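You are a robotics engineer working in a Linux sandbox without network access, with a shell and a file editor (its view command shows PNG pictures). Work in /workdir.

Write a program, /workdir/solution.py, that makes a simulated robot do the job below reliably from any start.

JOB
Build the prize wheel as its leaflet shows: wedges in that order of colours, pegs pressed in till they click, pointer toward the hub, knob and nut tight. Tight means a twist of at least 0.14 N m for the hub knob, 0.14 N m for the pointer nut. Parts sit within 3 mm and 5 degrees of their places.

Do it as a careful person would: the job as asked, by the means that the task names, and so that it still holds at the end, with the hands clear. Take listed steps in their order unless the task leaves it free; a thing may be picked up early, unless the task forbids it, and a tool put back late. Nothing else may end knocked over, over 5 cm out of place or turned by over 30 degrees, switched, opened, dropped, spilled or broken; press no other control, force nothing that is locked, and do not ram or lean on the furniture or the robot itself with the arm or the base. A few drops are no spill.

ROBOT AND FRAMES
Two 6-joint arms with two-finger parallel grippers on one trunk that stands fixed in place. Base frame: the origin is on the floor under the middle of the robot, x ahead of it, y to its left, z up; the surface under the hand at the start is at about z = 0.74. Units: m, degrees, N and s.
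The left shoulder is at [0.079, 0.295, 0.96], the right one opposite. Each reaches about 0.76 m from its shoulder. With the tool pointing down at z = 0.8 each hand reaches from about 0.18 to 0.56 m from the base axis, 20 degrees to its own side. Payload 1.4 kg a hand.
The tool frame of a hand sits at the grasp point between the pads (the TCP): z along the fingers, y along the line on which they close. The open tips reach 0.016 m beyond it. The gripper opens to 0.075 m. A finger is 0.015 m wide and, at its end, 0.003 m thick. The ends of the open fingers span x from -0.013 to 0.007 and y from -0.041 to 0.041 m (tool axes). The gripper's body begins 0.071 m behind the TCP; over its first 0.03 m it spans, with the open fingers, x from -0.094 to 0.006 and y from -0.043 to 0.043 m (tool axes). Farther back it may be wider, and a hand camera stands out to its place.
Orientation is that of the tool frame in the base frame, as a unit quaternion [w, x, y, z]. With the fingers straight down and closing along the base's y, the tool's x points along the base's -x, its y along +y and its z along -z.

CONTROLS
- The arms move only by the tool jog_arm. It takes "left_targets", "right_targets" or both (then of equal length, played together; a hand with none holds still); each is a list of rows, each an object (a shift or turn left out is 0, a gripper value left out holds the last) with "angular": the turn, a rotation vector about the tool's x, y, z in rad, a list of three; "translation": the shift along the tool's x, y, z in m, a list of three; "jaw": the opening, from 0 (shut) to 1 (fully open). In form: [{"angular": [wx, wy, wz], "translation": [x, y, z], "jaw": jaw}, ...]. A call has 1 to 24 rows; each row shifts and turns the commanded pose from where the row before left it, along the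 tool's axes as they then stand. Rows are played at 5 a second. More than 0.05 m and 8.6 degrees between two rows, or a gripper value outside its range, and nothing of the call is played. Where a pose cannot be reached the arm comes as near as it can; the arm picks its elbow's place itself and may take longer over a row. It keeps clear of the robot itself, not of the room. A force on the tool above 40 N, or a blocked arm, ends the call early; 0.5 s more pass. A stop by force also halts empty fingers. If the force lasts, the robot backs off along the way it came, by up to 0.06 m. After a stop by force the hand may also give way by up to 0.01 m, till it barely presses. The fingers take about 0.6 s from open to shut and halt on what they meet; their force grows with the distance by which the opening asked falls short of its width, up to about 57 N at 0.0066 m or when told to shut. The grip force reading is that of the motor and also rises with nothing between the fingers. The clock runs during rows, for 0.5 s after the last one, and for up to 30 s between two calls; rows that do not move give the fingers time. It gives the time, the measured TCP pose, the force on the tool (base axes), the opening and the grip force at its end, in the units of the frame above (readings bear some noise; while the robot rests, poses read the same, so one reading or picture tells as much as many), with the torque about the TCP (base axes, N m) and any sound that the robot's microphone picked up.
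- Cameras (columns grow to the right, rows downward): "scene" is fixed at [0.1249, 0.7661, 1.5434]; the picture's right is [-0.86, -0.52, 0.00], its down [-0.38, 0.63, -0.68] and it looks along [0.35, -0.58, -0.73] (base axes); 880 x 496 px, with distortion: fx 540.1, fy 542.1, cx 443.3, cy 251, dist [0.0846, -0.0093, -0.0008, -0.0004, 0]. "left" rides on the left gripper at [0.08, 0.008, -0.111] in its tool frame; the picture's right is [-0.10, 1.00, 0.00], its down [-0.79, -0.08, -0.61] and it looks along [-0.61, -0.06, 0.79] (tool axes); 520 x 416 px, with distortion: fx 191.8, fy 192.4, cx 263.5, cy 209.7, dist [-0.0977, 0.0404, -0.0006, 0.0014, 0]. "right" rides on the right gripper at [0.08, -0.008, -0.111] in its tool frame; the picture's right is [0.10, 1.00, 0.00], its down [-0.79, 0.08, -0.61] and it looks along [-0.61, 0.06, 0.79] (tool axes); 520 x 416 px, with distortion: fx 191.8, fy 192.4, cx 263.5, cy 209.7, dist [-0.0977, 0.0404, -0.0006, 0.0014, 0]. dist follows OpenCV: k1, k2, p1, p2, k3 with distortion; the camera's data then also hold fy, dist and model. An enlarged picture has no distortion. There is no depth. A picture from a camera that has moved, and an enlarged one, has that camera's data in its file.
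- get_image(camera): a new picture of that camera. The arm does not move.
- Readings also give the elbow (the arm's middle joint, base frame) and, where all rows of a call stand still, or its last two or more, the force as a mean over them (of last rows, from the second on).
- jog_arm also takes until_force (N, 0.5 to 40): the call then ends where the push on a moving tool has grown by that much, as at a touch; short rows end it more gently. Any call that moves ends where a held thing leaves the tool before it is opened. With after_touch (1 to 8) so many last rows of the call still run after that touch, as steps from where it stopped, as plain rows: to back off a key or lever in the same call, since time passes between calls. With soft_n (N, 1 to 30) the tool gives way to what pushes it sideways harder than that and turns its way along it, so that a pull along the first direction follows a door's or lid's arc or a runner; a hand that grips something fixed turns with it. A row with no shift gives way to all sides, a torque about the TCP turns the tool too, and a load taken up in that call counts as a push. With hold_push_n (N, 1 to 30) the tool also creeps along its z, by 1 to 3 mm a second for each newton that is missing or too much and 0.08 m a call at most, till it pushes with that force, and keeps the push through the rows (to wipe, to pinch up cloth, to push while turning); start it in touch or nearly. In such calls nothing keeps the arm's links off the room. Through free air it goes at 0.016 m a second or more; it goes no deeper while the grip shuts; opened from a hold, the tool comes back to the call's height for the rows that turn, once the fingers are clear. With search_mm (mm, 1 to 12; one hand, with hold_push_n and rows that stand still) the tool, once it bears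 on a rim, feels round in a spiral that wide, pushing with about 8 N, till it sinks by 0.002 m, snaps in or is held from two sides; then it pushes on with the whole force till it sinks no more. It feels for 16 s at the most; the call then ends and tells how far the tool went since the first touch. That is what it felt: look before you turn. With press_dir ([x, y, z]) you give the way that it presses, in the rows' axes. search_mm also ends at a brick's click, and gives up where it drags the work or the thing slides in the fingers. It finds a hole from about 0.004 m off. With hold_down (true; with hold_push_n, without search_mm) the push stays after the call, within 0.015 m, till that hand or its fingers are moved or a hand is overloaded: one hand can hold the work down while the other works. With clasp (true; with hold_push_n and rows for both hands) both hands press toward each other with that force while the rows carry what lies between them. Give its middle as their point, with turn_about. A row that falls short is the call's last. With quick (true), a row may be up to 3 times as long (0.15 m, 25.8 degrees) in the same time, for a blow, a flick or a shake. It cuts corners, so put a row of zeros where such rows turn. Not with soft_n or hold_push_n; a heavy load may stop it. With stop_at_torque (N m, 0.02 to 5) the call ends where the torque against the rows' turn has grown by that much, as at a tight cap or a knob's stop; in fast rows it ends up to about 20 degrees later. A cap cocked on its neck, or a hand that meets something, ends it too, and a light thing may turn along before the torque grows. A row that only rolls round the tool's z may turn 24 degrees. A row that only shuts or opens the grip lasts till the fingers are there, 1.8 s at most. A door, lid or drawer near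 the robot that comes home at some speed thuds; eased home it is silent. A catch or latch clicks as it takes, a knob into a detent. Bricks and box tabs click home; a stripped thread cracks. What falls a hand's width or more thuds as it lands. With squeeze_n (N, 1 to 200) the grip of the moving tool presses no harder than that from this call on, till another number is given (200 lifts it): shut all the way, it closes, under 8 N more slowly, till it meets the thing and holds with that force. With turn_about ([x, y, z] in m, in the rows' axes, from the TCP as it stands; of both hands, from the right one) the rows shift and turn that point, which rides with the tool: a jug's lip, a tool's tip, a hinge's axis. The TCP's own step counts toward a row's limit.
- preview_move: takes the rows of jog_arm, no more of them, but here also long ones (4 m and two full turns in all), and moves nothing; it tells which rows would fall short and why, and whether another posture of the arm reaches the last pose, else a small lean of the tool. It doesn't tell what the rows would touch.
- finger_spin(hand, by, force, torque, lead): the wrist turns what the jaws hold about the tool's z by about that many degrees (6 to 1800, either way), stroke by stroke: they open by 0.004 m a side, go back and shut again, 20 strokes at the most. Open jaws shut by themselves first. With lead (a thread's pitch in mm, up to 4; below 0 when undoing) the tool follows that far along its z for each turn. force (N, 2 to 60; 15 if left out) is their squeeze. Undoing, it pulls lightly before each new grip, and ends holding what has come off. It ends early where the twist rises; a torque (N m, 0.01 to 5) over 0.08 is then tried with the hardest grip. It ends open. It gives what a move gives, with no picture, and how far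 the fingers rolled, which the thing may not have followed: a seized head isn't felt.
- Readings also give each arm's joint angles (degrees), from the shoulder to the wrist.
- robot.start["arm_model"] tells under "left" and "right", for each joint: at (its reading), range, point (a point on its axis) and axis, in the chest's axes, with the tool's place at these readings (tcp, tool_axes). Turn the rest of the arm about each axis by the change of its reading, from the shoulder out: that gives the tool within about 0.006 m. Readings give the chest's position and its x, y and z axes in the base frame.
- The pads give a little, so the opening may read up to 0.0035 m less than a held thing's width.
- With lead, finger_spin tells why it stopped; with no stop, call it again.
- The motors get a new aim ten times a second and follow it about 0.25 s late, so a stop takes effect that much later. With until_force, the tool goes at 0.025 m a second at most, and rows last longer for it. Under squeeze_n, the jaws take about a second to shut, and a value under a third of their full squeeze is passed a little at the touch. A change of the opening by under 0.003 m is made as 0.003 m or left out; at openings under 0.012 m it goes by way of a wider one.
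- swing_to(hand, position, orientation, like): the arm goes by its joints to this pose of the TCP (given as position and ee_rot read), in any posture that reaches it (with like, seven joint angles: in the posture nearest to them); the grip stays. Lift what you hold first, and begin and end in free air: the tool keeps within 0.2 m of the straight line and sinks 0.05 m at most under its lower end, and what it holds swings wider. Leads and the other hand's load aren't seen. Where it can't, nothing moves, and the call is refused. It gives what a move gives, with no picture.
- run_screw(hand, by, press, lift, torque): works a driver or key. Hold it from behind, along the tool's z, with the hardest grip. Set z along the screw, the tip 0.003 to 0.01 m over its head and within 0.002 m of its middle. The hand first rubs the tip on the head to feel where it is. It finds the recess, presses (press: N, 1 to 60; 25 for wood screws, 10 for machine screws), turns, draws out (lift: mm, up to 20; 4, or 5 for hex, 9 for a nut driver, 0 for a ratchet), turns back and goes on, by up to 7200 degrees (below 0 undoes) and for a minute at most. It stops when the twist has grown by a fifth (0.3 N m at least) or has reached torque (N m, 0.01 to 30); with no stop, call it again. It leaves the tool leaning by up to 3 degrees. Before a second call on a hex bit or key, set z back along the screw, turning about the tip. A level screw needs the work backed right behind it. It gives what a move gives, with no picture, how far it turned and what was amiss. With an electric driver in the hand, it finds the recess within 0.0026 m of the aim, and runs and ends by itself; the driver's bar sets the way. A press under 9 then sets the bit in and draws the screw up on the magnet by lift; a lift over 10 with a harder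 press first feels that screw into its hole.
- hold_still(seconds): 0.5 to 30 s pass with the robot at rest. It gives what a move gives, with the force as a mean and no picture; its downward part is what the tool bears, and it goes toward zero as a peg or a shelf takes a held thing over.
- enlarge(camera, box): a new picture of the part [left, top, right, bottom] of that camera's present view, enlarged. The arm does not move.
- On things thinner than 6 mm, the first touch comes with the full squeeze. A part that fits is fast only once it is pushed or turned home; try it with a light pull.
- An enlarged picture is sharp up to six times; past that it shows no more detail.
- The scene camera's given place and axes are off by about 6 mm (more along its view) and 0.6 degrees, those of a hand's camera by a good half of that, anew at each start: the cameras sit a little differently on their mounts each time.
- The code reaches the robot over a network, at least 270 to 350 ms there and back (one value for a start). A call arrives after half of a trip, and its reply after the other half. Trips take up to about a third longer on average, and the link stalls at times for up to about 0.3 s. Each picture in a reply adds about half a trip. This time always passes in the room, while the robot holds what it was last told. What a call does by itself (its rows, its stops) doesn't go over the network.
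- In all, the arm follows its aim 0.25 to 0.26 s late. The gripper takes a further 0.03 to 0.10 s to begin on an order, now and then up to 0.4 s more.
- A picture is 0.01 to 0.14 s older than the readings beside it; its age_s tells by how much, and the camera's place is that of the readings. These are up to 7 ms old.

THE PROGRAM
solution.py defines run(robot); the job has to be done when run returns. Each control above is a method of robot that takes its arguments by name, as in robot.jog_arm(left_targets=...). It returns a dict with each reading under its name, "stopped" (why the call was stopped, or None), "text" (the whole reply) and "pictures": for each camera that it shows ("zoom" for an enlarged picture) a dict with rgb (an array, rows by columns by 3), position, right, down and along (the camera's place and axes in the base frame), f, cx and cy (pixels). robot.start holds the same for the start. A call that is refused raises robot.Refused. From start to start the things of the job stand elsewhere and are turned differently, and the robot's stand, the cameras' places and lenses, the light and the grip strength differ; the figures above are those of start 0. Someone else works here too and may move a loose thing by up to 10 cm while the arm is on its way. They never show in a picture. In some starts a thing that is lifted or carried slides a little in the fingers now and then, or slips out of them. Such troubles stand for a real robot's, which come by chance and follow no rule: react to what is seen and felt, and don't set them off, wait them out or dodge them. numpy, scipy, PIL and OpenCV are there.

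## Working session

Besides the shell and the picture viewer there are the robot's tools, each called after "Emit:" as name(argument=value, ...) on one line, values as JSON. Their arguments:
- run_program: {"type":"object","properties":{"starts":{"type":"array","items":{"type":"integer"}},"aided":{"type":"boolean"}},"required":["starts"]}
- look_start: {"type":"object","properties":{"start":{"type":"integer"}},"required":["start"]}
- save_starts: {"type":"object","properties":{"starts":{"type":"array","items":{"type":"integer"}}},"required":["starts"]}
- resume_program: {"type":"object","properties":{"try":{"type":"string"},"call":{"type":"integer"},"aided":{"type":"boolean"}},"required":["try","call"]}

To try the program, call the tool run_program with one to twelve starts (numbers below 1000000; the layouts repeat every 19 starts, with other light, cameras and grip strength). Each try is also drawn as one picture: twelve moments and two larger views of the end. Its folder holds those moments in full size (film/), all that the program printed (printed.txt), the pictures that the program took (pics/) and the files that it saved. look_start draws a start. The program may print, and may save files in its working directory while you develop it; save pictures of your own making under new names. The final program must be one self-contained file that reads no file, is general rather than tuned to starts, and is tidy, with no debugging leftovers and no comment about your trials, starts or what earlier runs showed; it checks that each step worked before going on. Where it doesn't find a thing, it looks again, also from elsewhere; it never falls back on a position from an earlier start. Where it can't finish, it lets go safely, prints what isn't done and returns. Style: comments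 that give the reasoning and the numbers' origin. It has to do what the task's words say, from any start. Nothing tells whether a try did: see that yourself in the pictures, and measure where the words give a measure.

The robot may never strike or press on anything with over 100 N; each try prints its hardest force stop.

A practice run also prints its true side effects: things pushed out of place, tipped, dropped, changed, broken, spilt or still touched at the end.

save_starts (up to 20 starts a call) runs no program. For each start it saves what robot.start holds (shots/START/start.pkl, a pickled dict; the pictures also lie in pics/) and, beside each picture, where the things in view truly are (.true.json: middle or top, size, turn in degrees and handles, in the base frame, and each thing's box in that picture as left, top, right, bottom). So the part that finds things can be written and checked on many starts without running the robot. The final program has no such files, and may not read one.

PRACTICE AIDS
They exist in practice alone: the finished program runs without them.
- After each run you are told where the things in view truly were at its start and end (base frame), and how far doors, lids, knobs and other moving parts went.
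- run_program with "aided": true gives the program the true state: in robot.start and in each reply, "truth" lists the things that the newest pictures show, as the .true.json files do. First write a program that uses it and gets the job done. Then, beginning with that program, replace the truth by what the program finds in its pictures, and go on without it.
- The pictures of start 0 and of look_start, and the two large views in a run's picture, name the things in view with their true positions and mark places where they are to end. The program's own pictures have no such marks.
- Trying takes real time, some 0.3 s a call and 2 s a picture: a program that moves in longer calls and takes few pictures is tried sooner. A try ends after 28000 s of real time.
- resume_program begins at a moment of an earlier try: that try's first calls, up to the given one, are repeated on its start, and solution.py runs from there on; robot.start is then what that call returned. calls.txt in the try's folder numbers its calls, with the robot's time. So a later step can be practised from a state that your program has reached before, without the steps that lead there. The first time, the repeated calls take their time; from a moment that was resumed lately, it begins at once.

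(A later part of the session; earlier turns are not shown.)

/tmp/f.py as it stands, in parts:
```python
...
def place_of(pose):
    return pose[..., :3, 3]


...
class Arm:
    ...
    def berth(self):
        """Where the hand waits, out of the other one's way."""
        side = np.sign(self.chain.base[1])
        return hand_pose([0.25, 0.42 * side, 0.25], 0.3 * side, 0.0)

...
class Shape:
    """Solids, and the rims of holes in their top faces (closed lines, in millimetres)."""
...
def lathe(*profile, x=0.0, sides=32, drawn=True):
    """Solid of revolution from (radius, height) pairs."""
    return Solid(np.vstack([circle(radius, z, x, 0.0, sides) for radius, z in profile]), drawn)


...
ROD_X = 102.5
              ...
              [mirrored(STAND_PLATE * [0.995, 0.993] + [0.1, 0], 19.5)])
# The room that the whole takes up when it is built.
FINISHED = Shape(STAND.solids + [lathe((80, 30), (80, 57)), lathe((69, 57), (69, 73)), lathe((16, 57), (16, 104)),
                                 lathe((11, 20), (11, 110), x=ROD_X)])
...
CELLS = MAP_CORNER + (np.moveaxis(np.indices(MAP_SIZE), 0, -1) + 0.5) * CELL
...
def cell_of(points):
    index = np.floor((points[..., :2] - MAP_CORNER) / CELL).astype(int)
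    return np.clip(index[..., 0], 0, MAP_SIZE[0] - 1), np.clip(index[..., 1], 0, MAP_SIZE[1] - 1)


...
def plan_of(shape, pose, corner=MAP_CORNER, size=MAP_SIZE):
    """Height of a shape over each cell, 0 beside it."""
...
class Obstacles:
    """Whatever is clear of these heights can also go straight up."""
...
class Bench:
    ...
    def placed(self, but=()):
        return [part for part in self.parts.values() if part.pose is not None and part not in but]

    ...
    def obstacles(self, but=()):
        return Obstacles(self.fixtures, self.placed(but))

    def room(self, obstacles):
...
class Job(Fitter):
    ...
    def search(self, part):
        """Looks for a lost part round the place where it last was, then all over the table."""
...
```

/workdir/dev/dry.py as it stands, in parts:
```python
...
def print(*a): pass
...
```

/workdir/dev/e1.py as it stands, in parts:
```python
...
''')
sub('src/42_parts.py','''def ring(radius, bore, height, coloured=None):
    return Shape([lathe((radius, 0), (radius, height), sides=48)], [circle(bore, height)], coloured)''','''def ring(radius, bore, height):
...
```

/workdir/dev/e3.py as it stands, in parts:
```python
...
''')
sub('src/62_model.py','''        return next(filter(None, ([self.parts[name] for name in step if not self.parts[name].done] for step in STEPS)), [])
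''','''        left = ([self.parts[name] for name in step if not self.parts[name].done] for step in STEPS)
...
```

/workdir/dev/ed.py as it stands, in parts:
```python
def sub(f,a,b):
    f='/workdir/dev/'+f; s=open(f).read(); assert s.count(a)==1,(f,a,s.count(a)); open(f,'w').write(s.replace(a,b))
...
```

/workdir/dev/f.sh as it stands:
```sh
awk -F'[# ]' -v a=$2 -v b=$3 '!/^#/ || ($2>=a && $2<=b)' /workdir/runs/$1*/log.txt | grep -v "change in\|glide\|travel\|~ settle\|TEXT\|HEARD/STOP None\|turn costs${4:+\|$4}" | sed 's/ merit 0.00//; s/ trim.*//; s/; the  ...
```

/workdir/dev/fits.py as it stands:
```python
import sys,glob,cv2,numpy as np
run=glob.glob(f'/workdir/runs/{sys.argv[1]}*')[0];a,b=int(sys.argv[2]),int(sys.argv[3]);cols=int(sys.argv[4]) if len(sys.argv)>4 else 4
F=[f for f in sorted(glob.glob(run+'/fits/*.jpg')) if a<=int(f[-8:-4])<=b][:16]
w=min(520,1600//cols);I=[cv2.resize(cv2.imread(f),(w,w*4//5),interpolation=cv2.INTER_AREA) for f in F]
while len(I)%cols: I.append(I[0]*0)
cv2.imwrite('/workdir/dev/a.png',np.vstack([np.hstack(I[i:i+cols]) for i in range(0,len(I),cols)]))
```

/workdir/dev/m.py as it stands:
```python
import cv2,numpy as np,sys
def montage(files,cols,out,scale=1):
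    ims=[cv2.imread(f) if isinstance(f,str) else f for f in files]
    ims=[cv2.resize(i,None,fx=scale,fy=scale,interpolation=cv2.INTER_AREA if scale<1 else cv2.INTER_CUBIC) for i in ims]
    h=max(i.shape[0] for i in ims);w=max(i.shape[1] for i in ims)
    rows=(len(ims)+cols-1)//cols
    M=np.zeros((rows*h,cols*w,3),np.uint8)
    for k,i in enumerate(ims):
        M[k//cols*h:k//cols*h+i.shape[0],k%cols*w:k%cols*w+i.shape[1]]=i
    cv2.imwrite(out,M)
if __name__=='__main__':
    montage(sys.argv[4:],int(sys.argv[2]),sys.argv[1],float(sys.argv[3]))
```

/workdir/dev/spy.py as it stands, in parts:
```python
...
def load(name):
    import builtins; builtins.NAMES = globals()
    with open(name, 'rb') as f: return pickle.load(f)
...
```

View /workdir/runs/051_start50/film.png

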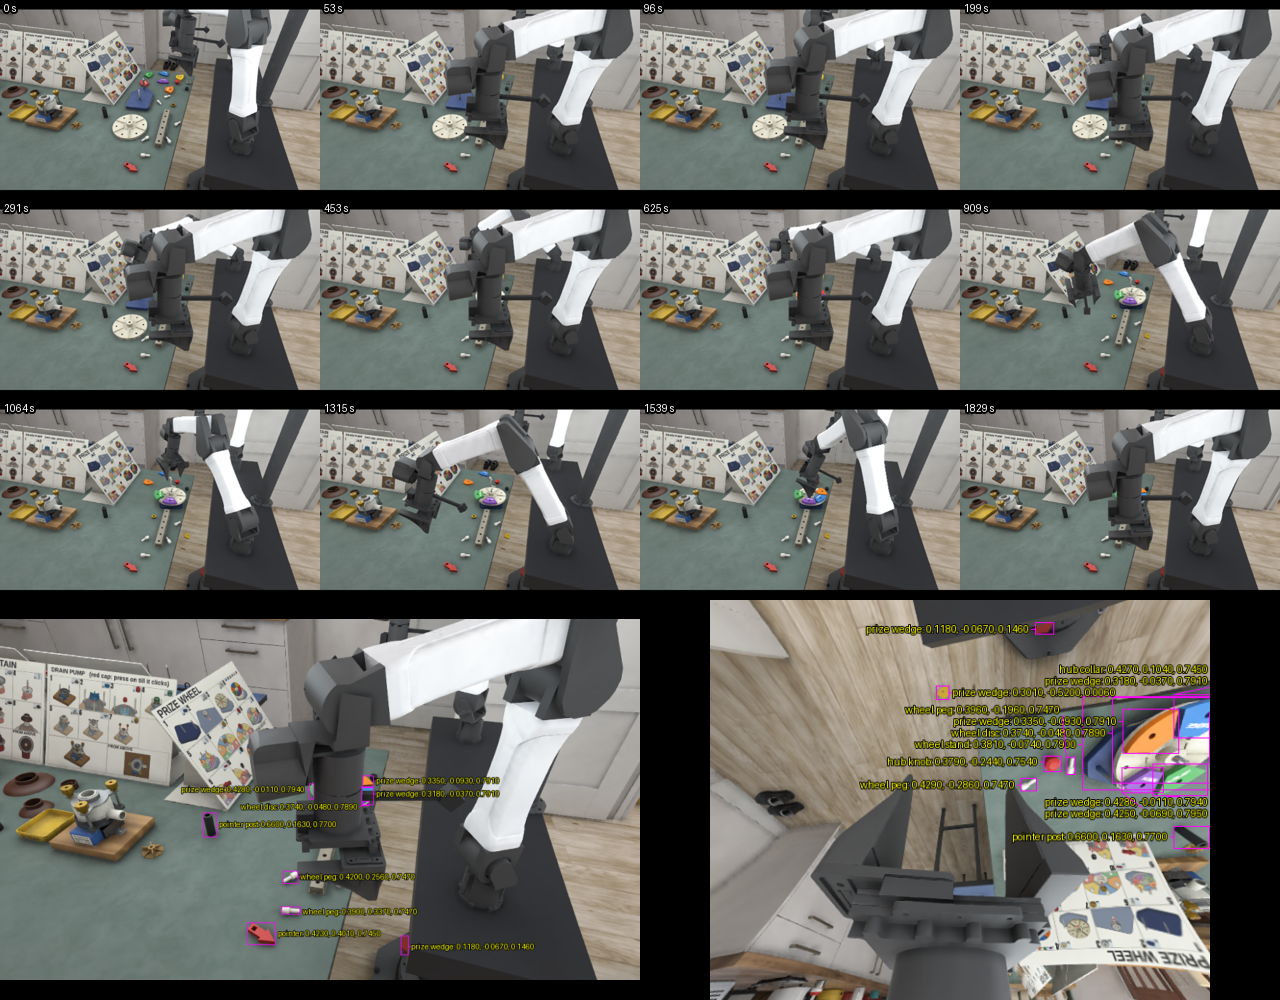

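```bash
cd /workdir; awk -F'[# ]' '$2>=280 && $2<=293' runs/051_start50/log.txt | cut -c1-330; sed -n 284,293p runs/051_start50/calls.txt; python3 dev/fits.py 051_start50 283 291 3
```

```text
#280 T wedge(374,-320,6 y177 t0)
#280 gap 49.00 of 50.00
#280 ~ travel right ease 2 floor 0.16
#281 ~ T wedge(389,-101,97 y-84 t1)
#282 ~ T wedge(384,-100,87 y-83 t1)
#282 ~ settle [-0.9 -0.3 -0.9] trim [0.0 -0.3 -0.1] [1.3 0.8 1.4]
#283 held yellow wedge q 0.71 merit 0.00 [-0.4 -0.5 -0.0] [0.5 0.3 -0.7]
#283   change in tool axes [0.4 -0.5 -0.0] [-0.5 0.3 0.7] gap 49.00
#284 sight disc q 0.55 merit 0.00 [0.0 -0.1 0.4] [0.5 -0.6 -0.2]
#285 ~ T wedge(386,-103,68 y-83 t1)
#285 ~   glide [0.0 1.0 1.0 -1.0 1.0 -1.0] [-0.0 0.0 0.2 -0.3 -0.1 -0.1]
#286 ~ T wedge(386,-104,66 y-83 t1)
#286 settle [0.5 -0.1 -0.9] trim [0.0 -0.2 -0.0] [0.9 0.8 2.1]
#287 ~ T wedge(385,-104,52 y-83 t1)
#287 ~   glide [0.0 1.0 1.0 -1.0 -0.3 -0.1] [0.0 0.3 -0.0 -0.3 -0.1 -0.0]
#287 lower 15.13 -> 0.64 push 0.00 [-0.4 -0.7] 1.00
#288 ~   glide [0.0 1.0 -1.0 0.2 -1.0 0.9] [0.0 0.1 0.2 -0.9 -1.6 0.3]
#288 wedge in [-11.8 6.9 0.0 -0.2 -1.2 0.4]
#289 T stand(383,-73,52 y-85 t1) bearing(380,-47,29 y0 t1) disc(380,-47,51 y156 t1) wedge(335,-78,52 y-145 t1) wedge(425,-15,54 y36 t1) wedge(374,10,54 y95 t1) wedge(330,-24,53 y155 t1)
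#290 T stand(376,-81,77 y-84 t1) bearing(372,-55,53 y0 t1) disc(373,-55,75 y156 t1) wedge(328,-86,78 y-144 t1) wedge(378,-112,78 y-84 t1) wedge(417,-23,77 y36 t1) wedge(366,2,77 y96 t1) wedge(323,-32,78 y156 t1)
#290 ~   glide [0.0 -1.0 -1.0 1.0 0.3 -0.1] [-0.0 -2.4 -0.8 -0.0 -1.1 0.1]
#291 spot yellow wedge q 0.15 merit 0.08 [1.1 0.7 -1.5] [2.0 -2.7 6.2]
#291 CHECKPOINT
#291 ~ travel right ease 2 floor 0.14
#292 T stand(381,-74,50 y-76 t0) bearing(374,-49,27 y0 t0) disc(374,-48,49 y96 t0) wedge(118,-67,-594 y-125 t180) wedge(301,-520,-734 y-159 t180) wedge(562,-202,6 y-118 t180) wedge(435,-19,54 y20 t5) wedge(366,13,51 y96 t0)
#292 HEARD/STOP thud, thud None
#293 ~ settle [0.9 0.4 -1.2] trim [0.1 -0.1 0.1] [-0.3 0.1 1.6]
284 700.2 s enlarge
285 702.5 s jog_arm
286 705.7 s jog_arm
287 707.8 s jog_arm
288 710.0 s jog_arm
289 716.1 s jog_arm
290 718.7 s jog_arm
291 719.1 s enlarge
292 722.3 s jog_arm
293 725.5 s jog_arm
```

View /workdir/dev/a.png

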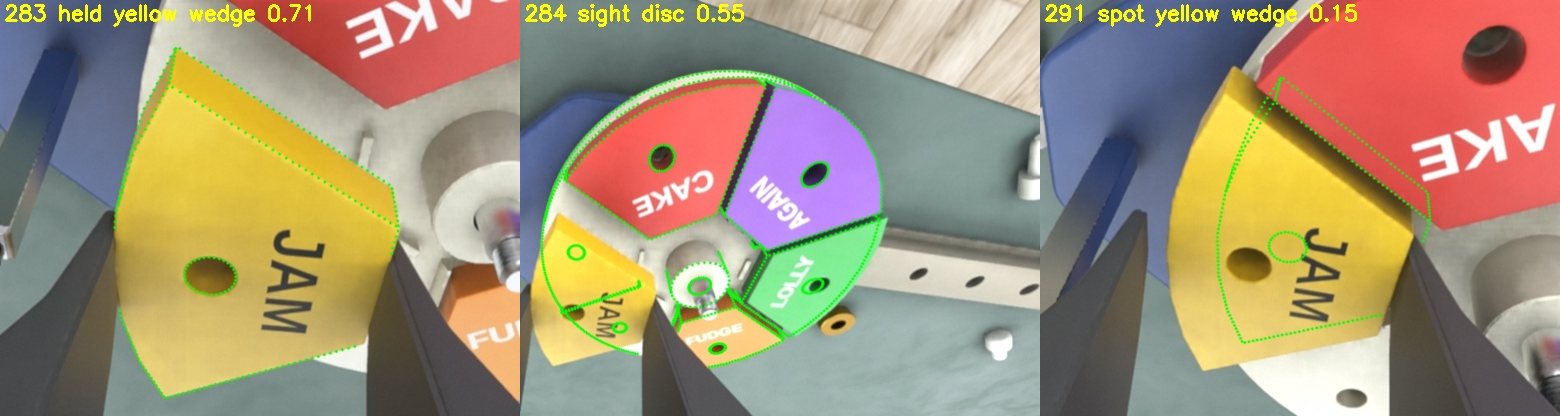

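```bash
cd /workdir; for s in 48 51 41 52 54; do echo == $s; grep -h TROUBLE runs/051_start$s/log.txt | cut -c1-100; done; n=$(grep -h "did not click" runs/051_start52/log.txt | head -1 | sed 's/#\([0-9]*\).*/\1/'); W=130 bash dev/f.sh 051_start52 $((n-34)) $((n+45)) "~ \|CHECK\|inspect.*wedge\|settle"
```

```text
== 48
#161 TROUBLE the left arm was stopped at 413 s: stopped in row 5 (left hand): the held thing left th
#204 TROUBLE the left arm was stopped at 509 s: stopped in row 8 (left hand): the held thing left th
== 51
#91 TROUBLE the nut is not where it was
== 41
#105 TROUBLE the peg 5 is not where it was
#167 TROUBLE the bearing lies too far off for this grip
#398 TROUBLE the right arm was stopped at 999 s: stopped in row 4 (right hand): the held thing left 
== 52
#649 TROUBLE the peg 4 did not click
== 54
#512 TROUBLE the peg 5 does not go in
#616 spot peg 4 q 0.92 merit 0.91 [0.1 0.1 0.1] [-2.2 -0.5 -0.1]
#619 reach peg 4 [0.3 0.1 2.0]
#620 gap 12.50 of 14.00
#624 held peg 4 q 0.84 [0.4 0.2 -0.1] [0.8 -0.2 -0.1]
#625 sight disc q 0.59 [0.2 -0.0 0.3] [-1.1 0.5 -1.5]
#626 spot yellow wedge q 0.85 merit 0.71 [-0.1 0.2 -1.2] [-0.7 0.4 -0.0]
#629 probe sunk 6.80 [-1.3 0.4] [0.1 -0.1 1.1]
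#630 T disc(420,131,49 y20 t2) wedge(410,76,52 y-100 t2) wedge(462,95,53 y-40 t2) peg(431,192,54 y0 t2) peg(479,152,56 y0 t2)
#630 lower 6.20 -> 3.43 push 0.00 [0.5 -3.5] 6.80
#631 lower 3.43 -> -2.87 push 3.00 [0.5 -1.5] 5.90
#632 T disc(421,131,49 y20 t0) wedge(410,76,51 y-100 t0) wedge(462,95,51 y-40 t0) peg(432,192,55 y0 t0) peg(479,152,55 y0 t0)
#634 spot peg 4 q 0.87 merit 0.49 [6.2 4.5 0.2] [-1.0 0.1 2.7]
#634 HOVER peg 4 left 0.04
#637 sight disc q 0.73 [-0.0 0.1 -0.4] [1.4 -0.8 1.4]
#638 spot peg 4 q 0.95 merit 0.85 [0.8 -0.5 0.0] [0.0 0.7 1.0]
#641 reach peg 4 [-0.4 0.3 0.6]
#642 T wedge(429,185,51 y81 t1) wedge(370,111,51 y-159 t1) wedge(472,151,51 y21 t1) peg(411,69,55 y0 t1)
#642 gap 12.30 of 14.00
#642 lean [6.9 4.1 -0.0] [2.8 6.0 -0.0] foot [-1.0 0.8 8.9]
#643 T disc(420,131,49 y20 t2) wedge(410,76,52 y-100 t2) wedge(462,96,53 y-40 t2) peg(431,192,54 y0 t2) peg(479,152,56 y0 t2)
#643 push 6 [2.0 -0.3 6.6] 13.10
#644 T wedge(380,166,52 y139 t4)
#644 push 14 [1.5 -0.2 4.8] 18.30
#645 push 20 [0.5 0.0 3.7] 23.00
#646 push 25 [-2.5 1.3 -0.7] 26.50
#647 T wedge(380,166,53 y139 t6)
#648 T disc(421,130,49 y19 t0) wedge(379,166,51 y139 t0) wedge(410,76,51 y-101 t0) wedge(462,95,51 y-41 t0) wedge(472,148,51 y19 t
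#649 TROUBLE the peg 4 did not click
#661 relocate disc 0.60 [0.1 0.0 -0.5] [-0.4 0.4 -0.0]
#661 relocate stand 0.61 [0.1 -0.1 -0.1] [0.1 0.3 -0.1]
#661 inspect peg 1 0.94 0.75 [0.2 0.2 0.2] [-0.3 -0.0 1.0]
#661 inspect peg 2 0.93 0.61 [-0.0 -0.1 0.3] [-0.1 -0.1 0.7]
#661 inspect peg 3 0.94 0.78 [-0.3 0.1 -0.5] [-0.2 -0.2 0.9]
#661 inspect peg 4 0.88 0.65 [-2.9 1.6 0.8] [0.4 -0.5 -0.3]
#661 inspect peg 6 0.98 0.70 [0.3 -0.2 0.3] [-0.4 -0.2 1.1]
#661 HOVER peg 4 left 0.18
#664 sight disc q 0.62 [-0.1 0.0 0.0] [-0.6 -0.0 -0.5]
#665 spot peg 4 q 0.90 merit 0.77 [-0.6 0.2 -0.0] [-0.5 -0.1 0.2]
#668 reach peg 4 [-0.3 -0.0 0.6]
#669 gap 12.30 of 14.00
#669 lean [3.4 6.0 -0.0] [-1.5 4.1 0.0] foot [-1.1 0.2 8.7]
#670 T disc(420,131,49 y19 t2) wedge(379,166,50 y139 t2) wedge(409,76,52 y-101 t2) wedge(462,95,53 y-41 t2) wedge(472,149,52 y19 t
#670 push 6 [-0.8 -0.8 5.6] 10.50
#671 HEARD/STOP snap None
#671 push 14 [-2.1 0.3 -1.5] 14.90
#672 T disc(421,130,49 y19 t0) wedge(380,166,51 y139 t0) wedge(409,76,51 y-101 t0) wedge(462,95,51 y-41 t0) wedge(472,148,51 y19 t
#675 sight disc q 0.64 [0.1 -0.0 -0.4] [0.0 -0.3 0.1]
#676 spot peg 4 q 0.95 merit 0.76 [-0.1 0.3 -0.0] [-0.5 -0.1 0.9]
#676 PLAN peg 5 left cost 8.59 final False tilt 16.00 width 14.00 span 14.00
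#679 spot peg 5 q 0.89 merit 0.89 [-0.3 -0.2 -1.2] [0.8 -1.2 1.2]
#684 reach peg 5 [-1.8 0.1 -1.4]
#686 T peg(590,256,7 y-154 t90)
#686 gap 12.80 of 14.00
#689 held peg 5 q 0.88 [-0.4 -0.5 0.1] [0.6 0.3 -0.6]
#690 lower 20.91 -> 6.30 push 0.00 [0.5 -0.2] 1.40
#691 lower 6.30 -> 1.14 push 0.00 [1.4 -1.2] 1.60
#692 T peg(416,-83,7 y-132 t90)
#693 PLAN peg 5 right cost 3.08 final True tilt 28.00 width 14.00 span 14.00
```

```bash
cd /workdir; n=$(grep -h "does not go in" runs/051_start54/log.txt | head -1 | sed 's/#\([0-9]*\).*/\1/'); W=130 bash dev/f.sh 051_start54 $((n-75)) $((n+55)) "~ \|CHECK\|inspect.*wedge\|settle"
```

```text
#437 T disc(414,72,49 y-116 t2) wedge(390,22,52 y-116 t2) wedge(445,27,53 y-56 t2) wedge(439,121,51 y64 t2) wedge(384,117,50 y124 
#437 push 6 [-1.8 0.6 7.4] 13.00
#438 T peg(380,121,58 y0 t6)
#438 push 14 [-2.4 1.2 5.1] 19.30
#439 T peg(379,123,53 y0 t1)
#439 HEARD/STOP snap None
#439 push 20 [-3.0 3.3 -1.1] 21.70
#441 T disc(415,71,49 y-116 t0) wedge(390,22,51 y-116 t0) wedge(445,26,51 y-56 t0) wedge(439,121,51 y64 t0) wedge(384,117,51 y124 
#443 sight disc q 0.71 [0.0 -0.0 0.1] [0.2 0.5 -0.1]
#444 spot peg 1 q 0.89 merit 0.74 [0.1 -0.4 0.1] [-0.6 0.3 0.9]
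#444 PLAN peg 5 left cost 4.60 final True tilt 42.00 width 14.00 span 14.00
#447 spot peg 5 q 0.72 merit 0.58 [0.2 -0.2 0.0] [-0.7 -1.3 -0.2]
#451 reach peg 5 [-2.2 0.7 -0.2]
#453 T peg(457,269,8 y134 t91)
#453 gap 12.50 of 14.00
#457 held peg 5 q 0.79 [-2.9 1.4 0.4] [0.0 -0.0 0.4]
#458 sight disc q 0.70 [-0.1 -0.1 -0.1] [0.3 2.1 -0.5]
#459 spot blue wedge q 0.77 merit 0.66 [-0.2 0.1 -0.5] [0.6 0.2 0.6]
#465 probe sunk 0.27 [0.4 -0.2] [-4.1 0.0 1.7]
#466 probe sunk 0.44 [0.5 -0.4] [-2.4 -1.0 1.8]
#467 T wedge(470,75,50 y3 t1) wedge(360,69,53 y-177 t1)
#467 probe sunk 1.70 [-0.0 -1.1] [-3.3 -0.6 2.6]
#468 T disc(414,72,49 y-118 t2) wedge(388,23,52 y-118 t2) wedge(443,25,50 y-58 t2) wedge(441,120,51 y62 t2) wedge(386,118,52 y122 
#468 probe sunk 1.82 [-0.3 -2.0] [-3.8 -1.4 3.6]
#469 probe sunk 2.22 [-0.8 -2.7] [-3.1 0.4 3.1]
#470 T disc(414,72,49 y-118 t0) wedge(388,23,51 y-118 t0) wedge(442,25,51 y-58 t0) wedge(440,120,51 y62 t0) wedge(385,118,51 y122 
#473 held peg 5 q 0.86 [-0.7 0.4 0.1] [-0.3 -0.4 0.1]
#474 sight disc q 0.72 [0.0 -0.1 -2.4] [-0.4 0.1 -0.2]
#475 spot blue wedge q 0.84 merit 0.73 [-0.1 0.1 -0.5] [0.2 0.0 0.4]
#479 T wedge(470,73,51 y0 t0) peg(479,72,76 y0 t3)
#480 probe sunk -0.35 [0.4 -0.4] [-3.8 0.6 2.3]
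#481 T wedge(360,70,53 y-179 t1)
#481 probe sunk 1.04 [0.5 -0.4] [-4.5 -0.1 2.8]
#482 probe sunk 1.07 [1.2 -0.6] [-0.6 0.0 3.1]
#483 T disc(414,72,49 y-119 t2) wedge(388,24,52 y-119 t2) wedge(442,25,51 y-59 t2) wedge(470,72,50 y0 t2) wedge(441,120,51 y61 t2)
#483 probe sunk 1.78 [0.3 -1.5] [-2.9 -0.6 2.5]
#484 probe sunk 2.06 [-0.3 -2.9] [-1.9 0.5 2.5]
#485 T disc(414,72,49 y-120 t0) wedge(387,24,51 y-120 t0) wedge(441,25,51 y-60 t0) wedge(469,72,51 y0 t0) wedge(441,119,51 y60 t0)
#488 held peg 5 q 0.84 [-0.1 0.8 0.4] [-0.4 -0.1 -0.1]
#489 sight disc q 0.71 [0.1 -0.1 -1.6] [-0.6 -0.3 -0.2]
#490 spot blue wedge q 0.81 merit 0.71 [-0.1 0.1 -0.3] [-0.0 0.0 0.4]
#494 probe sunk -0.91 [0.7 -0.3] [-3.9 -0.4 3.0]
#495 probe sunk -0.58 [0.5 -0.2] [-2.7 -0.4 2.3]
#496 T wedge(360,72,53 y180 t1) peg(476,71,68 y0 t3)
#496 probe sunk 0.94 [0.8 -0.3] [0.1 1.0 3.0]
#497 probe sunk 1.58 [-0.1 -1.5] [-4.6 -0.5 2.6]
#498 T disc(414,72,49 y-121 t2) wedge(386,25,52 y-121 t2) wedge(440,24,50 y-62 t2) wedge(470,70,50 y-2 t2) wedge(443,118,51 y58 t2
#498 probe sunk 2.00 [-0.0 -2.4] [-3.8 0.1 3.7]
#499 T disc(414,72,49 y-122 t0) wedge(386,25,51 y-122 t0) wedge(440,24,51 y-62 t0) wedge(468,70,51 y-2 t0) wedge(443,119,51 y58 t0
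#502 held peg 5 q 0.84 [-0.1 0.2 0.1] [-0.1 -0.0 0.1]
#503 sight disc q 0.71 [-0.0 0.0 -1.6] [0.1 0.2 0.1]
#504 spot blue wedge q 0.80 merit 0.69 [-0.1 0.1 -0.2] [-0.3 0.0 0.4]
#507 T peg(476,68,69 y0 t2) peg(386,127,55 y0 t1)
#507 probe sunk -0.45 [0.7 -1.8] [4.1 -0.3 0.9]
#508 probe sunk -0.08 [0.3 -1.9] [-2.7 -0.3 2.1]
#509 T wedge(360,74,53 y177 t1)
#509 probe sunk 1.06 [0.1 -1.8] [-3.7 0.1 2.8]
#510 probe sunk 1.80 [0.2 -2.1] [0.7 -0.1 2.5]
#511 probe sunk 1.89 [-0.0 -2.6] [-1.1 -0.6 3.5]
#512 T wedge(360,75,51 y177 t0) peg(477,68,92 y0 t1)
#512 TROUBLE the peg 5 does not go in
#517 lower 29.89 -> 14.74 push 0.00 [1.9 -1.0] 2.00
#518 lower 14.74 -> -0.32 push 0.00 [1.7 -0.9] 2.60
#519 T peg(459,270,7 y131 t90)
#529 relocate disc 0.64 [-0.0 0.2 -1.8] [0.1 -1.2 0.6]
#529 relocate stand 0.59 [-0.1 0.0 0.3] [0.2 -0.5 0.7]
#529 inspect peg 1 0.92 0.77 [-0.1 0.1 0.7] [-0.5 0.6 1.3]
#529 inspect peg 6 0.89 0.69 [-0.1 0.2 1.2] [-0.7 0.7 1.4]
#529 PLAN peg 4 left cost 5.21 final False tilt 0.00 width 14.00 span 14.00
#533 spot peg 4 q 0.94 merit 0.91 [0.2 -0.1 -0.1] [-0.5 1.7 0.6]
#536 reach peg 4 [-0.2 0.0 2.7]
#540 gap 12.50 of 14.00
#543 held peg 4 q 0.87 [-0.3 -0.1 0.1] [1.1 -0.4 0.2]
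#544 lower 22.12 -> 5.02 push 0.00 [-0.9 -1.0] 1.40
#545 lower 5.02 -> 0.05 push 0.00 [1.8 0.5] 3.10
#546 T peg(421,488,7 y15 t91)
#547 PLAN peg 4 left cost 2.28 final True tilt 28.00 width 14.00 span 14.00
#550 spot peg 4 q 0.86 merit 0.86 [0.3 0.1 0.1] [-1.8 0.5 1.0]
#553 reach peg 4 [-1.9 -1.5 1.7]
#558 gap 12.70 of 14.00
#562 held peg 4 q 0.78 [0.2 -0.4 -0.2] [-0.8 -0.5 0.6]
#563 sight disc q 0.68 [-0.0 0.0 0.3] [-1.4 1.1 -1.6]
#564 spot red wedge q 0.80 merit 0.58 [-0.1 0.1 -0.4] [0.0 0.1 -0.2]
```

```bash
cd /workdir; awk -F'[# ]' '$2>=444 && $2<=486' runs/051_start54/log.txt | sed 's/\(stand\|disc\|wedge\|pointer\|bearing\)([^)]*)//g' | grep -v "glide\| T *$" | cut -c1-150; python3 dev/fits.py 051_start54 447 475 4
```

```text
#444 spot peg 1 q 0.89 merit 0.74 [0.1 -0.4 0.1] [-0.6 0.3 0.9]
#444 CHECKPOINT
#444 turn costs [1.6]
#444 PLAN peg 5 left cost 4.60 final True tilt 42.00 width 14.00 span 14.00
#444 ~ travel left ease 2 floor 0.12
#446 ~ settle [0.3 -0.2 1.8] trim [0.1 -0.0 0.0] [0.5 1.0 -0.0]
#447 spot peg 5 q 0.72 merit 0.58 [0.2 -0.2 0.0] [-0.7 -1.3 -0.2]
#449 settle [-1.5 0.7 -3.3] trim [-0.0 -0.2 -0.1] [1.8 0.4 2.8]
#450 settle [0.6 -0.3 0.7] trim [0.0 -0.2 -0.0] [1.4 0.6 2.4]
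#451 reach peg 5 [-2.2 0.7 -0.2]
#452 settle [0.8 -0.3 1.1] trim [0.1 -0.2 -0.1] [0.8 0.9 1.5]
#453 T peg(457,269,8 y134 t91)
#453 gap 12.50 of 14.00
#453 ~ travel left ease 2 floor 0.18
#454 ~ T peg(479,74,109 y0 t2)
#455 ~ T peg(479,74,102 y0 t2)
#456 ~ T peg(474,74,91 y0 t3)
#456 ~ settle [-1.5 0.6 -3.2] trim [-0.2 -0.5 -0.0] [2.1 0.4 4.2]
#457 held peg 5 q 0.79 merit 0.00 [-2.9 1.4 0.4] [0.0 -0.0 0.4]
#457   change in tool axes [-0.2 3.1 -0.8] [0.3 -0.0 -0.3] gap 12.50
#458 sight disc q 0.70 merit 0.00 [-0.1 -0.1 -0.1] [0.3 2.1 -0.5]
#459 spot blue wedge q 0.77 merit 0.66 [-0.2 0.1 -0.5] [0.6 0.2 0.6]
#460 ~ T peg(479,75,78 y0 t2)
#461 ~ T peg(480,75,76 y0 t3)
#461 settle [1.9 -0.2 1.7] trim [-0.1 -0.2 0.1] [0.7 0.6 2.8]
#462 settle [-1.0 0.3 1.2] trim [-0.2 -0.2 0.0] [1.3 0.5 2.1]
#463 settle [-0.8 0.2 1.5] trim [-0.1 -0.3 0.0] [1.6 0.4 1.5]
#464 ~ T peg(477,75,74 y0 t3)
#464 settle [-0.9 0.2 -0.8] trim [-0.1 -0.3 0.1] [1.9 0.4 1.9]
#465 ~ T peg(477,75,69 y0 t2)
#465 probe sunk 0.27 [0.4 -0.2] [-4.1 0.0 1.7]
#466 probe sunk 0.44 [0.5 -0.4] [-2.4 -1.0 1.8]
#467 probe sunk 1.70 [-0.0 -1.1] [-3.3 -0.6 2.6]
#468 T      peg(477,73,67 y0 t2)
#468 probe sunk 1.82 [-0.3 -2.0] [-3.8 -1.4 3.6]
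#469 probe sunk 2.22 [-0.8 -2.7] [-3.1 0.4 3.1]
#470 T       peg(478,73,93 y0 t2)
#470 ~ travel left ease 2 floor 0.04
#471 ~ T peg(478,77,90 y0 t3)
#472 ~ T peg(477,75,94 y0 t2)
#472 ~ settle [1.4 -0.0 -0.6] trim [-0.2 -0.2 0.1] [0.9 0.5 2.4]
#473 held peg 5 q 0.86 merit 0.00 [-0.7 0.4 0.1] [-0.3 -0.4 0.1]
#473   change in tool axes [-0.1 0.8 -0.3] [0.4 0.2 0.3] gap 12.50
#474 sight disc q 0.72 merit 0.00 [0.0 -0.1 -2.4] [-0.4 0.1 -0.2]
#475 spot blue wedge q 0.84 merit 0.73 [-0.1 0.1 -0.5] [0.2 0.0 0.4]
#476 ~ T peg(478,73,80 y0 t3)
#477 ~ T peg(477,73,76 y0 t3)
#477 settle [-1.3 0.4 1.1] trim [-0.2 -0.2 0.2] [2.0 0.2 1.4]
#478 ~ T peg(480,72,73 y0 t3)
#478 settle [1.6 -0.2 -1.3] trim [-0.1 -0.2 0.1] [1.1 0.3 2.3]
#479 T  peg(479,72,76 y0 t3)
#479 settle [0.9 -0.0 1.5] trim [-0.2 -0.2 0.1] [0.8 0.4 1.7]
#480 ~ T peg(476,72,69 y0 t3)
#480 probe sunk -0.35 [0.4 -0.4] [-3.8 0.6 2.3]
#481 probe sunk 1.04 [0.5 -0.4] [-4.5 -0.1 2.8]
#482 probe sunk 1.07 [1.2 -0.6] [-0.6 0.0 3.1]
#483 T       peg(477,72,67 y0 t2) peg(383,125,56 y0 t1)
#483 probe sunk 1.78 [0.3 -1.5] [-2.9 -0.6 2.5]
#484 probe sunk 2.06 [-0.3 -2.9] [-1.9 0.5 2.5]
#485 T        peg(476,72,92 y0 t2)
#485 ~ travel left ease 2 floor 0.04
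#486 ~ T peg(475,75,88 y0 t4)
```

View /workdir/dev/a.png

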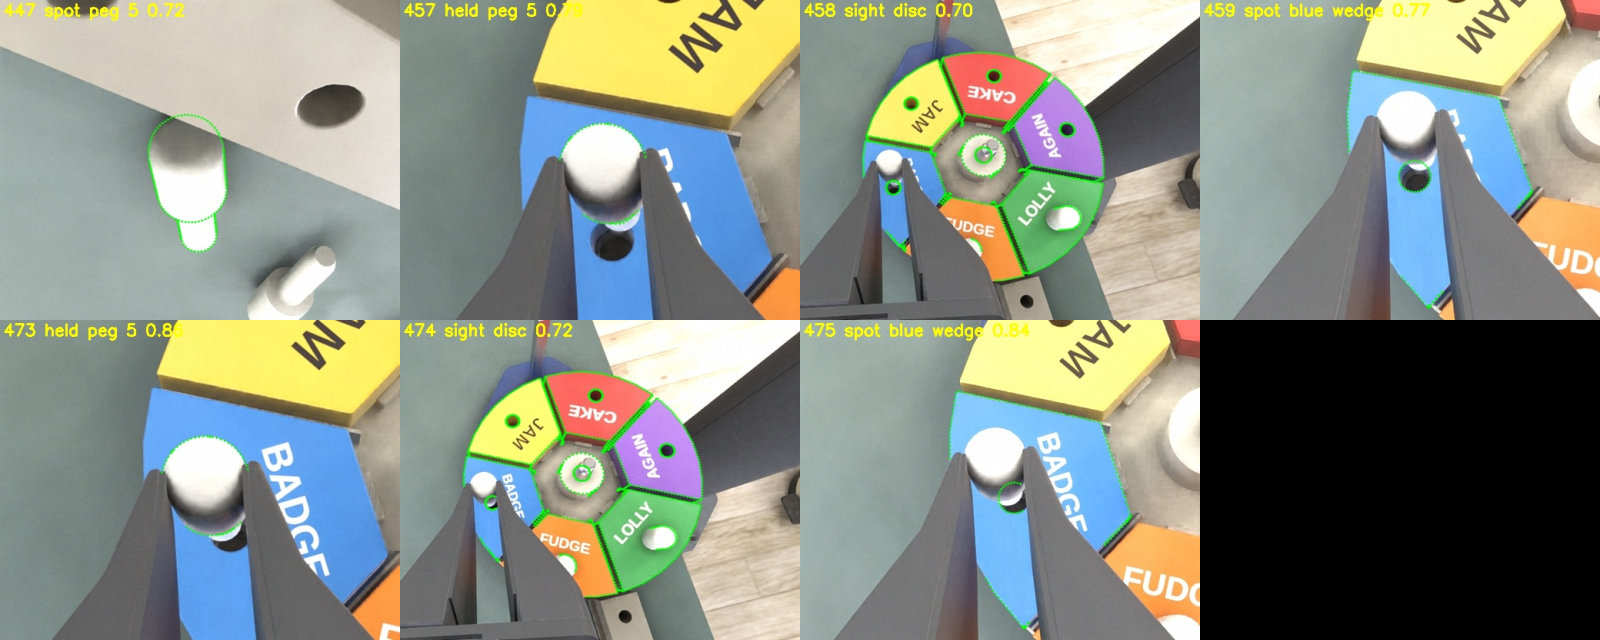

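```bash
cd /workdir; cat > dev/t7.py <<'EOF'
import glob,re,numpy as np,collections
for run in sorted(glob.glob('/workdir/runs/05[1-9]_start*')):
    L=open(run+'/log.txt').read().splitlines(); cur=None; out=[]
    for i,l in enumerate(L):
        m=re.search(r'PLAN (.*?) (left|right) cost ([\d.]+) final (\w+) tilt ([\d.]+)',l)
        if m: cur=m.groups() if m.group(1).startswith('peg') and m.group(4)=='True' else None; first=True; z=None
        if not cur: continue
        m=re.search(r'~ T peg\((-?\d+),(-?\d+),(\d+) y0 t(\d+)\)$',l)
        if m: z=(int(m.group(3)),l.split()[0])
        m=re.search(r'probe sunk (-?[\d.]+)',l)
        if m and first and z and z[1]==l.split()[0]:
            first=False; out.append('%s%d:%+.1f(%d)'%(cur[1][0],float(cur[4]),z[0]-(75.6-float(m.group(1))),z[0]))
    print(run[-7:],' '.join(out))
EOF
python3 dev/t7.py; grep -h calibrated runs/051_*/log.txt | tr '\n' ' '
```

```text
start41 l28:+0.7(73) l28:+1.2(74) l42:-1.6(75) l28:+0.5(74)
start44 l42:-1.2(71) l28:-0.7(71) l20:-0.3(73) l42:-2.6(73) r28:-0.1(70)
start45 l20:+0.3(74) l20:+0.1(75) l28:+0.2(72) l28:+0.6(75)
start46 r42:-0.2(74) l28:+0.1(74) r28:-0.1(73)
start48 l42:-1.6(73) l20:+0.1(71) l20:-0.4(71) l28:-0.7(70)
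start50 
start51 l42:-0.8(70) l20:+0.9(74) l28:+0.6(71)
start52 l28:-0.6(70) l20:+0.1(70) l28:+0.8(73) r28:+0.4(79)
start53 r28:+1.4(73) l42:-17.7(55) r42:+0.6(71) l28:+0.2(75) l28:+0.3(71)
start54 l42:-4.3(67) l42:-6.3(69) l28:+0.2(72) l28:+0.9(70) l28:+0.4(74)
#55 calibrated 0.23 #55 calibrated 0.22 #55 calibrated 0.24 #55 calibrated 0.24 #55 calibrated 0.21 #55 calibrated 0.23 #55 calibrated 0.22 #55 calibrated 0.22 #55 calibrated 0.22 #55 calibrated 0.23 
```

```bash
cd /workdir/dev; cat > p3.py <<'EOF'
exec(open('ed.py').read())
sub('src/42_parts.py','''# The room that the whole takes up when it is built.
''','''# A finger that opens against the bare rod can catch on it and lift the stand, so it gets a wide berth.
ROD_GUARD = Shape([lathe((11, 20), (11, 104), x=ROD_X)])
# The room that the whole takes up when it is built.
''')
sub('src/62_model.py','''        return Obstacles(self.fixtures, self.placed(but))
''','''        filling = self.disc.fitted and not self.parts["collar"].fitted
        guard = plan_of(ROD_GUARD, self.stand.pose) if filling else 0.0
        return Obstacles(np.maximum(self.fixtures, guard), self.placed(but))
''')
EOF
python3 p3.py; cd ..; python3 dev/final.py /tmp/f.py; cat dev/dry.py | head -70; (Q=1 OMP_NUM_THREADS=1 timeout 560 python3 dev/dry.py 0 1 12 0 1 2 3 4 > /tmp/d1.txt 2>&1 &  Q=1 OMP_NUM_THREADS=1 timeout 560 python3 dev/dry.py 0 1 5 6 7 8 9 10 > /tmp/d2.txt 2>&1; wait); cut -c1-260 /tmp/d1.txt /tmp/d2.txt
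```

```text
undefined []
unused local colour_fit count
2503 lines; long: []
exec(open('dev/lib.py').read())
import traceback
OUT=[]
def note(*a,level=1):
    if a[0]=='PLAN': OUT.append('%s%s%s%s'%(a[1].replace(' wedge','').replace('peg ','p'),a[2][0].upper(),'' if a[6] else '>','(%.0f)'%a[4] if a[4]>(4 if a[6] else 7) else '')+('/%d'%round(a[8]) if a[8]>43 else '')+('s' if a[12]>a[10]+1 else '')+('w%d'%a[10] if a[1][:3] in('peg','poi') and abs(a[10]-15)>2 else ''))
    if a[0]=='TURN': OUT.append('turn%d'%a[1])
    if a[0]=='HOVER' and a[3]>3: OUT.append('hover(%.0f)'%a[3])
    if a[0]=='TROUBLE': OUT.append('\n  !! %s'%a[1])
    if a[0]=='travel' and a[3]<2: OUT.append('e%d'%a[3])
def checkpoint(job): pass
print_=print
def print(*a): pass
def review(*a): pass
class Rb: Refused=ZeroDivisionError
def teleport(s,way,jaw=None): s.motors=way[-1]-s.bend(way[-1]); s.play=s.play*0; s.gap=jaw or s.gap
Arm.sweep=teleport; Arm.settle=lambda *a:None
class Dry(Job):
    def at(s,T): teleport(s.arm,[s.arm.chain.joints(T,12*DEG)])
    def take(s,part,grip):
        hold=grip.hold;w=grip.width
        s.travel(shift(z=HOVER)@part.pose@grip.approach,s.opening(part.pose@grip.approach,grip.span,part))
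        if s.rng.random()<s.p:
            room=s.bench.room(s.bench.obstacles([part]));r=length(carry(inverse(part.footing)@part.pose,part.shape.corners)[:,:2]).max()
            for _ in range(30):
                a=s.rng.uniform(0,7);T=shift(*s.rng.uniform(.04,.1)*np.array([np.cos(a),np.sin(a)]))@part.pose
                if room[cell_of(place_of(T))]>r+.008 and min(apart(place_of(T),b.chain.base) for b in s.arms)<.66: part.pose=T;OUT.append('MOVED');return 1
        s.at(part.pose@grip.approach);s.arm.gap=w;s.load=Load(part,inverse(hold),w,0,part.pose);part.pose=None
    def drop(s,goal,up):
        if s.load is None: return
        s.travel(shift(z=up)@goal@inverse(s.load.pose));p=s.load.part;p.pose=goal;s.load=None;return p
    def fit(s,part,goal):
        if s.drop(goal,s.bench.seats(part)[1]+.025): part.fitted=True
    def put_down(s,goal):
        part=s.drop(nudged(goal,np.r_[0,0,s.rng.normal(0,.03),s.rng.normal(0,.001,2),0]),.02)
        if part: part.rest = min(part.rests, key=lambda rest: abs(rest.pose[2, 2] - goal[2, 2]));part.pose = flattened(part.footing, 0.0) @ part.rest.pose
    def press(s,peg):
        s.hover_over(peg,PEG_HEAD,grip_costs(s.arms,s.bench.obstacles([peg]),PEG_HEAD,peg.pose[None])[:,0]);peg.fast=True
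    def screw(s,part):
        s.hover_over(part,part.rest.firm,stroke_costs(s.arms,s.bench.obstacles([part]),part.rest.firm,(shift(z=.003)@part.pose)[None])[:,0]);part.fast=True
    def sight(s,*a): pass
    def look_round(s,*a): pass
    def withdraw(s): s.shaken=False; assert not s.load
    def slide(s,parts,handle,hold,width,path): s.bench.move_on_axle(parts,path[-1]);s.at(shift(z=HOVER)@path[-1]@hold)
    def search(s,part): raise KeyError
def job_of(s,seed=0,p=0):
    arms,poses,inside,H=load(f'dev/found/{s}.pkl');J=Dry.__new__(Dry);B=J.bench=Bench(arms);B.inside,B.fixtures=inside,H
    J.arms=arms;J.arm=arms[1];J.load=None;J.shaken=J.unsure=False;J.rng=np.random.default_rng(seed*100+s);J.p=p
    for a in arms: a.shunned=[];a.robot=Rb
    for k,(T,r) in poses.items(): B.parts[k].pose=T;B.parts[k].rest=B.parts[k].rests[r]
    if os.getenv('TOPPLE'):
        for k in ('knob','nut','post','collar','bearing','peg 1'): q=B.parts[k];q.rest=q.rests[J.rng.integers(1,len(q.rests)) if k[0:3]!='peg' else 2];q.pose=upright(at_height(place_of(q.pose),0.),J.rng.uniform(0,7))@q.rest.pose
    for q in B.placed(): q.lay(q.pose)
    return J
def mapof(B,s):
    I=(np.dstack([np.sqrt(B.obstacles().heights/.1).clip(0,1)*255]*2+[(B.inside>0)*120]).astype(np.uint8)[::-1,::-1])[50:-40,60:-30].copy();cv2.putText(I,str(s),(10,40),0,1,(255,255,255),2);return I
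if __name__=='__main__':
  MISHAPS=0;p=float(sys.argv[1]);seed=int(sys.argv[2])
  for s in map(int,sys.argv[3:]):
    J=job_of(s,seed,p);t=time.time();OUT.clear()
    try: J.build()
    except Exception: OUT.append(traceback.format_exc()[-400:])
    ok=all(q.done for q in J.bench.parts.values())
    print_(s,'OK' if ok else 'FAIL','t%.0f'%(time.time()-t),(place_of(J.bench.stand.pose)[:2]*100).round(),len(OUT),' '.join(OUT if not os.getenv('Q') else OUT[-4:]*(not ok)),flush=True)
    if not ok: cv2.imwrite(f'dev/fail{s}.png',mapof(J.bench,s))
12 OK t27 [37. -6.] 28 
0 OK t36 [41. 13.] 34 
1 OK t35 [41. -8.] 28 
2 OK t25 [41. -4.] 32 
3 OK t32 [39. -4.] 27 
4 OK t36 [40.  5.] 31 
5 OK t44 [ 46. -10.] 32 
6 OK t30 [37. -7.] 31 
7 OK t25 [42. -4.] 25 
8 OK t30 [ 46. -12.] 33 
9 OK t34 [ 45. -12.] 34 
10 OK t25 [42.  2.] 28 
```

```bash
cd /workdir; cat dev/t4.py; python3 dev/t4.py | tail -30; python3 - <<'EOF'
exec(open('dev/lib.py').read())
for s in range(19):
    arms,poses,inside,H=load(f'dev/found/{s}.pkl')
    d=sorted((int(inside[cell_of(place_of(T))]*1000),k) for k,(T,r) in poses.items())
    print(s,'edge x',CELLS[(inside[:,300]>0).argmax(),300,0].round(2),' '.join('%s:%d'%(k.split()[0],v) for v,k in d if v<75))
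EOF
```

```text
exec(open('/workdir/dev/lib.py').read())
import re
for run in sorted(glob.glob('/workdir/runs/0[2-4]*')):
    try: L=open(run+'/log.txt').read().splitlines()
    except: continue
    plan=None
    for i,l in enumerate(L):
        if ' PLAN ' in l: plan=l
        if ' HOVER ' in l: plan=None
        if 'TROUBLE' in l and ('left the tool' in l or 'slipped' in l) and plan:
            n=int(plan.split()[0][1:]); name=re.search(r'PLAN (.*) (left|right) ',plan).group(1)
            try: job=ck_before(run.split('/')[-1],n)
            except Exception as e: print(run,'no ck'); continue
            p=job.bench.parts[name]; before=place_of(p.pose)
            f=[x for x in L[i:] if 'found '+name in x][:1]
            after=np.array(re.search(r'\[(.*?)\]',f[0]).group(1).split(),float)*MM if f else None
            fl=[x for x in L[:i] if 'travel' in x][-1].split()[-1]
            print(run[14:],name,'row',re.search(r'row (\d+)',l).group(1) if 'row' in l else '-','floor',fl,'tilt',plan.split('tilt')[1].split()[0],'w',plan.split('width')[1].split()[0],'edge %.0f'%(job.bench.inside[cell_of(before)]/MM),'moved',None if after is None else ((after-before)/MM).round())
043_start30 bearing row 6 floor 0.10 tilt 8.00 w 32.00 edge 204 moved [ 5.  8. -0.]
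043_start30 purple wedge row 5 floor 0.16 tilt 0.00 w 50.00 edge 84 moved [19. 26.  0.]
044_start21 purple wedge row 5 floor 0.08 tilt 8.00 w 66.60 edge 112 moved [-14.  14.  -2.]
044_start21 bearing row 7 floor 0.12 tilt 16.00 w 32.00 edge 144 moved [ 3. -3. -2.]
044_start23 bearing row 9 floor 0.10 tilt 0.00 w 32.00 edge 129 moved [ 44. 137.  -2.]
044_start23 collar row 5 floor 0.10 tilt 0.00 w 24.00 edge 137 moved [-5. 11. -3.]
045_start29 orange wedge row 5 floor 0.10 tilt 16.00 w 66.60 edge 120 moved None
045_start47 disc row 5 floor 0.18 tilt 37.00 w 28.00 edge 306 moved [-19.   8.   1.]
048_start123 collar row 7 floor 0.06 tilt 0.00 w 24.00 edge 22 moved [ 67. -30.  12.]
048_start42 yellow wedge row 5 floor 0.16 tilt 10.00 w 50.00 edge 43 moved [-36.  -3.  -0.]
048_start42 yellow wedge row 7 floor 0.16 tilt 10.00 w 50.00 edge 42 moved None
048_start42 orange wedge row 4 floor 0.14 tilt 8.00 w 50.00 edge 129 moved [-2.  4.  0.]
0 edge x 0.34 knob:9 peg:35 peg:48 nut:52 post:72 peg:73
1 edge x 0.28 bearing:16 green:29 knob:36 orange:46 peg:52 yellow:63 collar:66
2 edge x 0.34 peg:2 yellow:47 blue:53 orange:54 collar:65
3 edge x 0.29 peg:32 yellow:33 orange:36 knob:46 green:59 nut:61
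4 edge x 0.33 peg:21 nut:29 green:41 yellow:43 blue:56 orange:65
5 edge x 0.39 peg:25 orange:32 peg:41 yellow:61 blue:63
6 edge x 0.29 peg:25 yellow:61 knob:69 blue:73
7 edge x 0.28 collar:17 peg:25 bearing:42 knob:42 peg:47 green:54 blue:57 yellow:68
8 edge x 0.38 nut:20 bearing:30 blue:34 peg:36 green:46 orange:53
9 edge x 0.37 nut:16 collar:22 peg:24 peg:45 green:50 post:52 blue:66
10 edge x 0.34 peg:15 knob:22 nut:28 blue:32 bearing:35 green:49 peg:50 yellow:63
11 edge x 0.28 knob:16 green:43 bearing:71 blue:72
12 edge x 0.29 peg:5 nut:21 bearing:22 peg:45 blue:48 yellow:66 collar:67
13 edge x 0.28 bearing:14 peg:34 yellow:47 blue:56 peg:69
14 edge x 0.34 peg:17 peg:20 green:39 yellow:52 nut:55 blue:59
15 edge x 0.28 peg:5 peg:29 nut:36 peg:39 knob:61 blue:66
16 edge x 0.33 yellow:35 peg:39 nut:66
17 edge x 0.33 peg:9 peg:29 peg:36 bearing:38 orange:42 yellow:44
18 edge x 0.38 peg:38 knob:42 peg:45 orange:52 yellow:68
```

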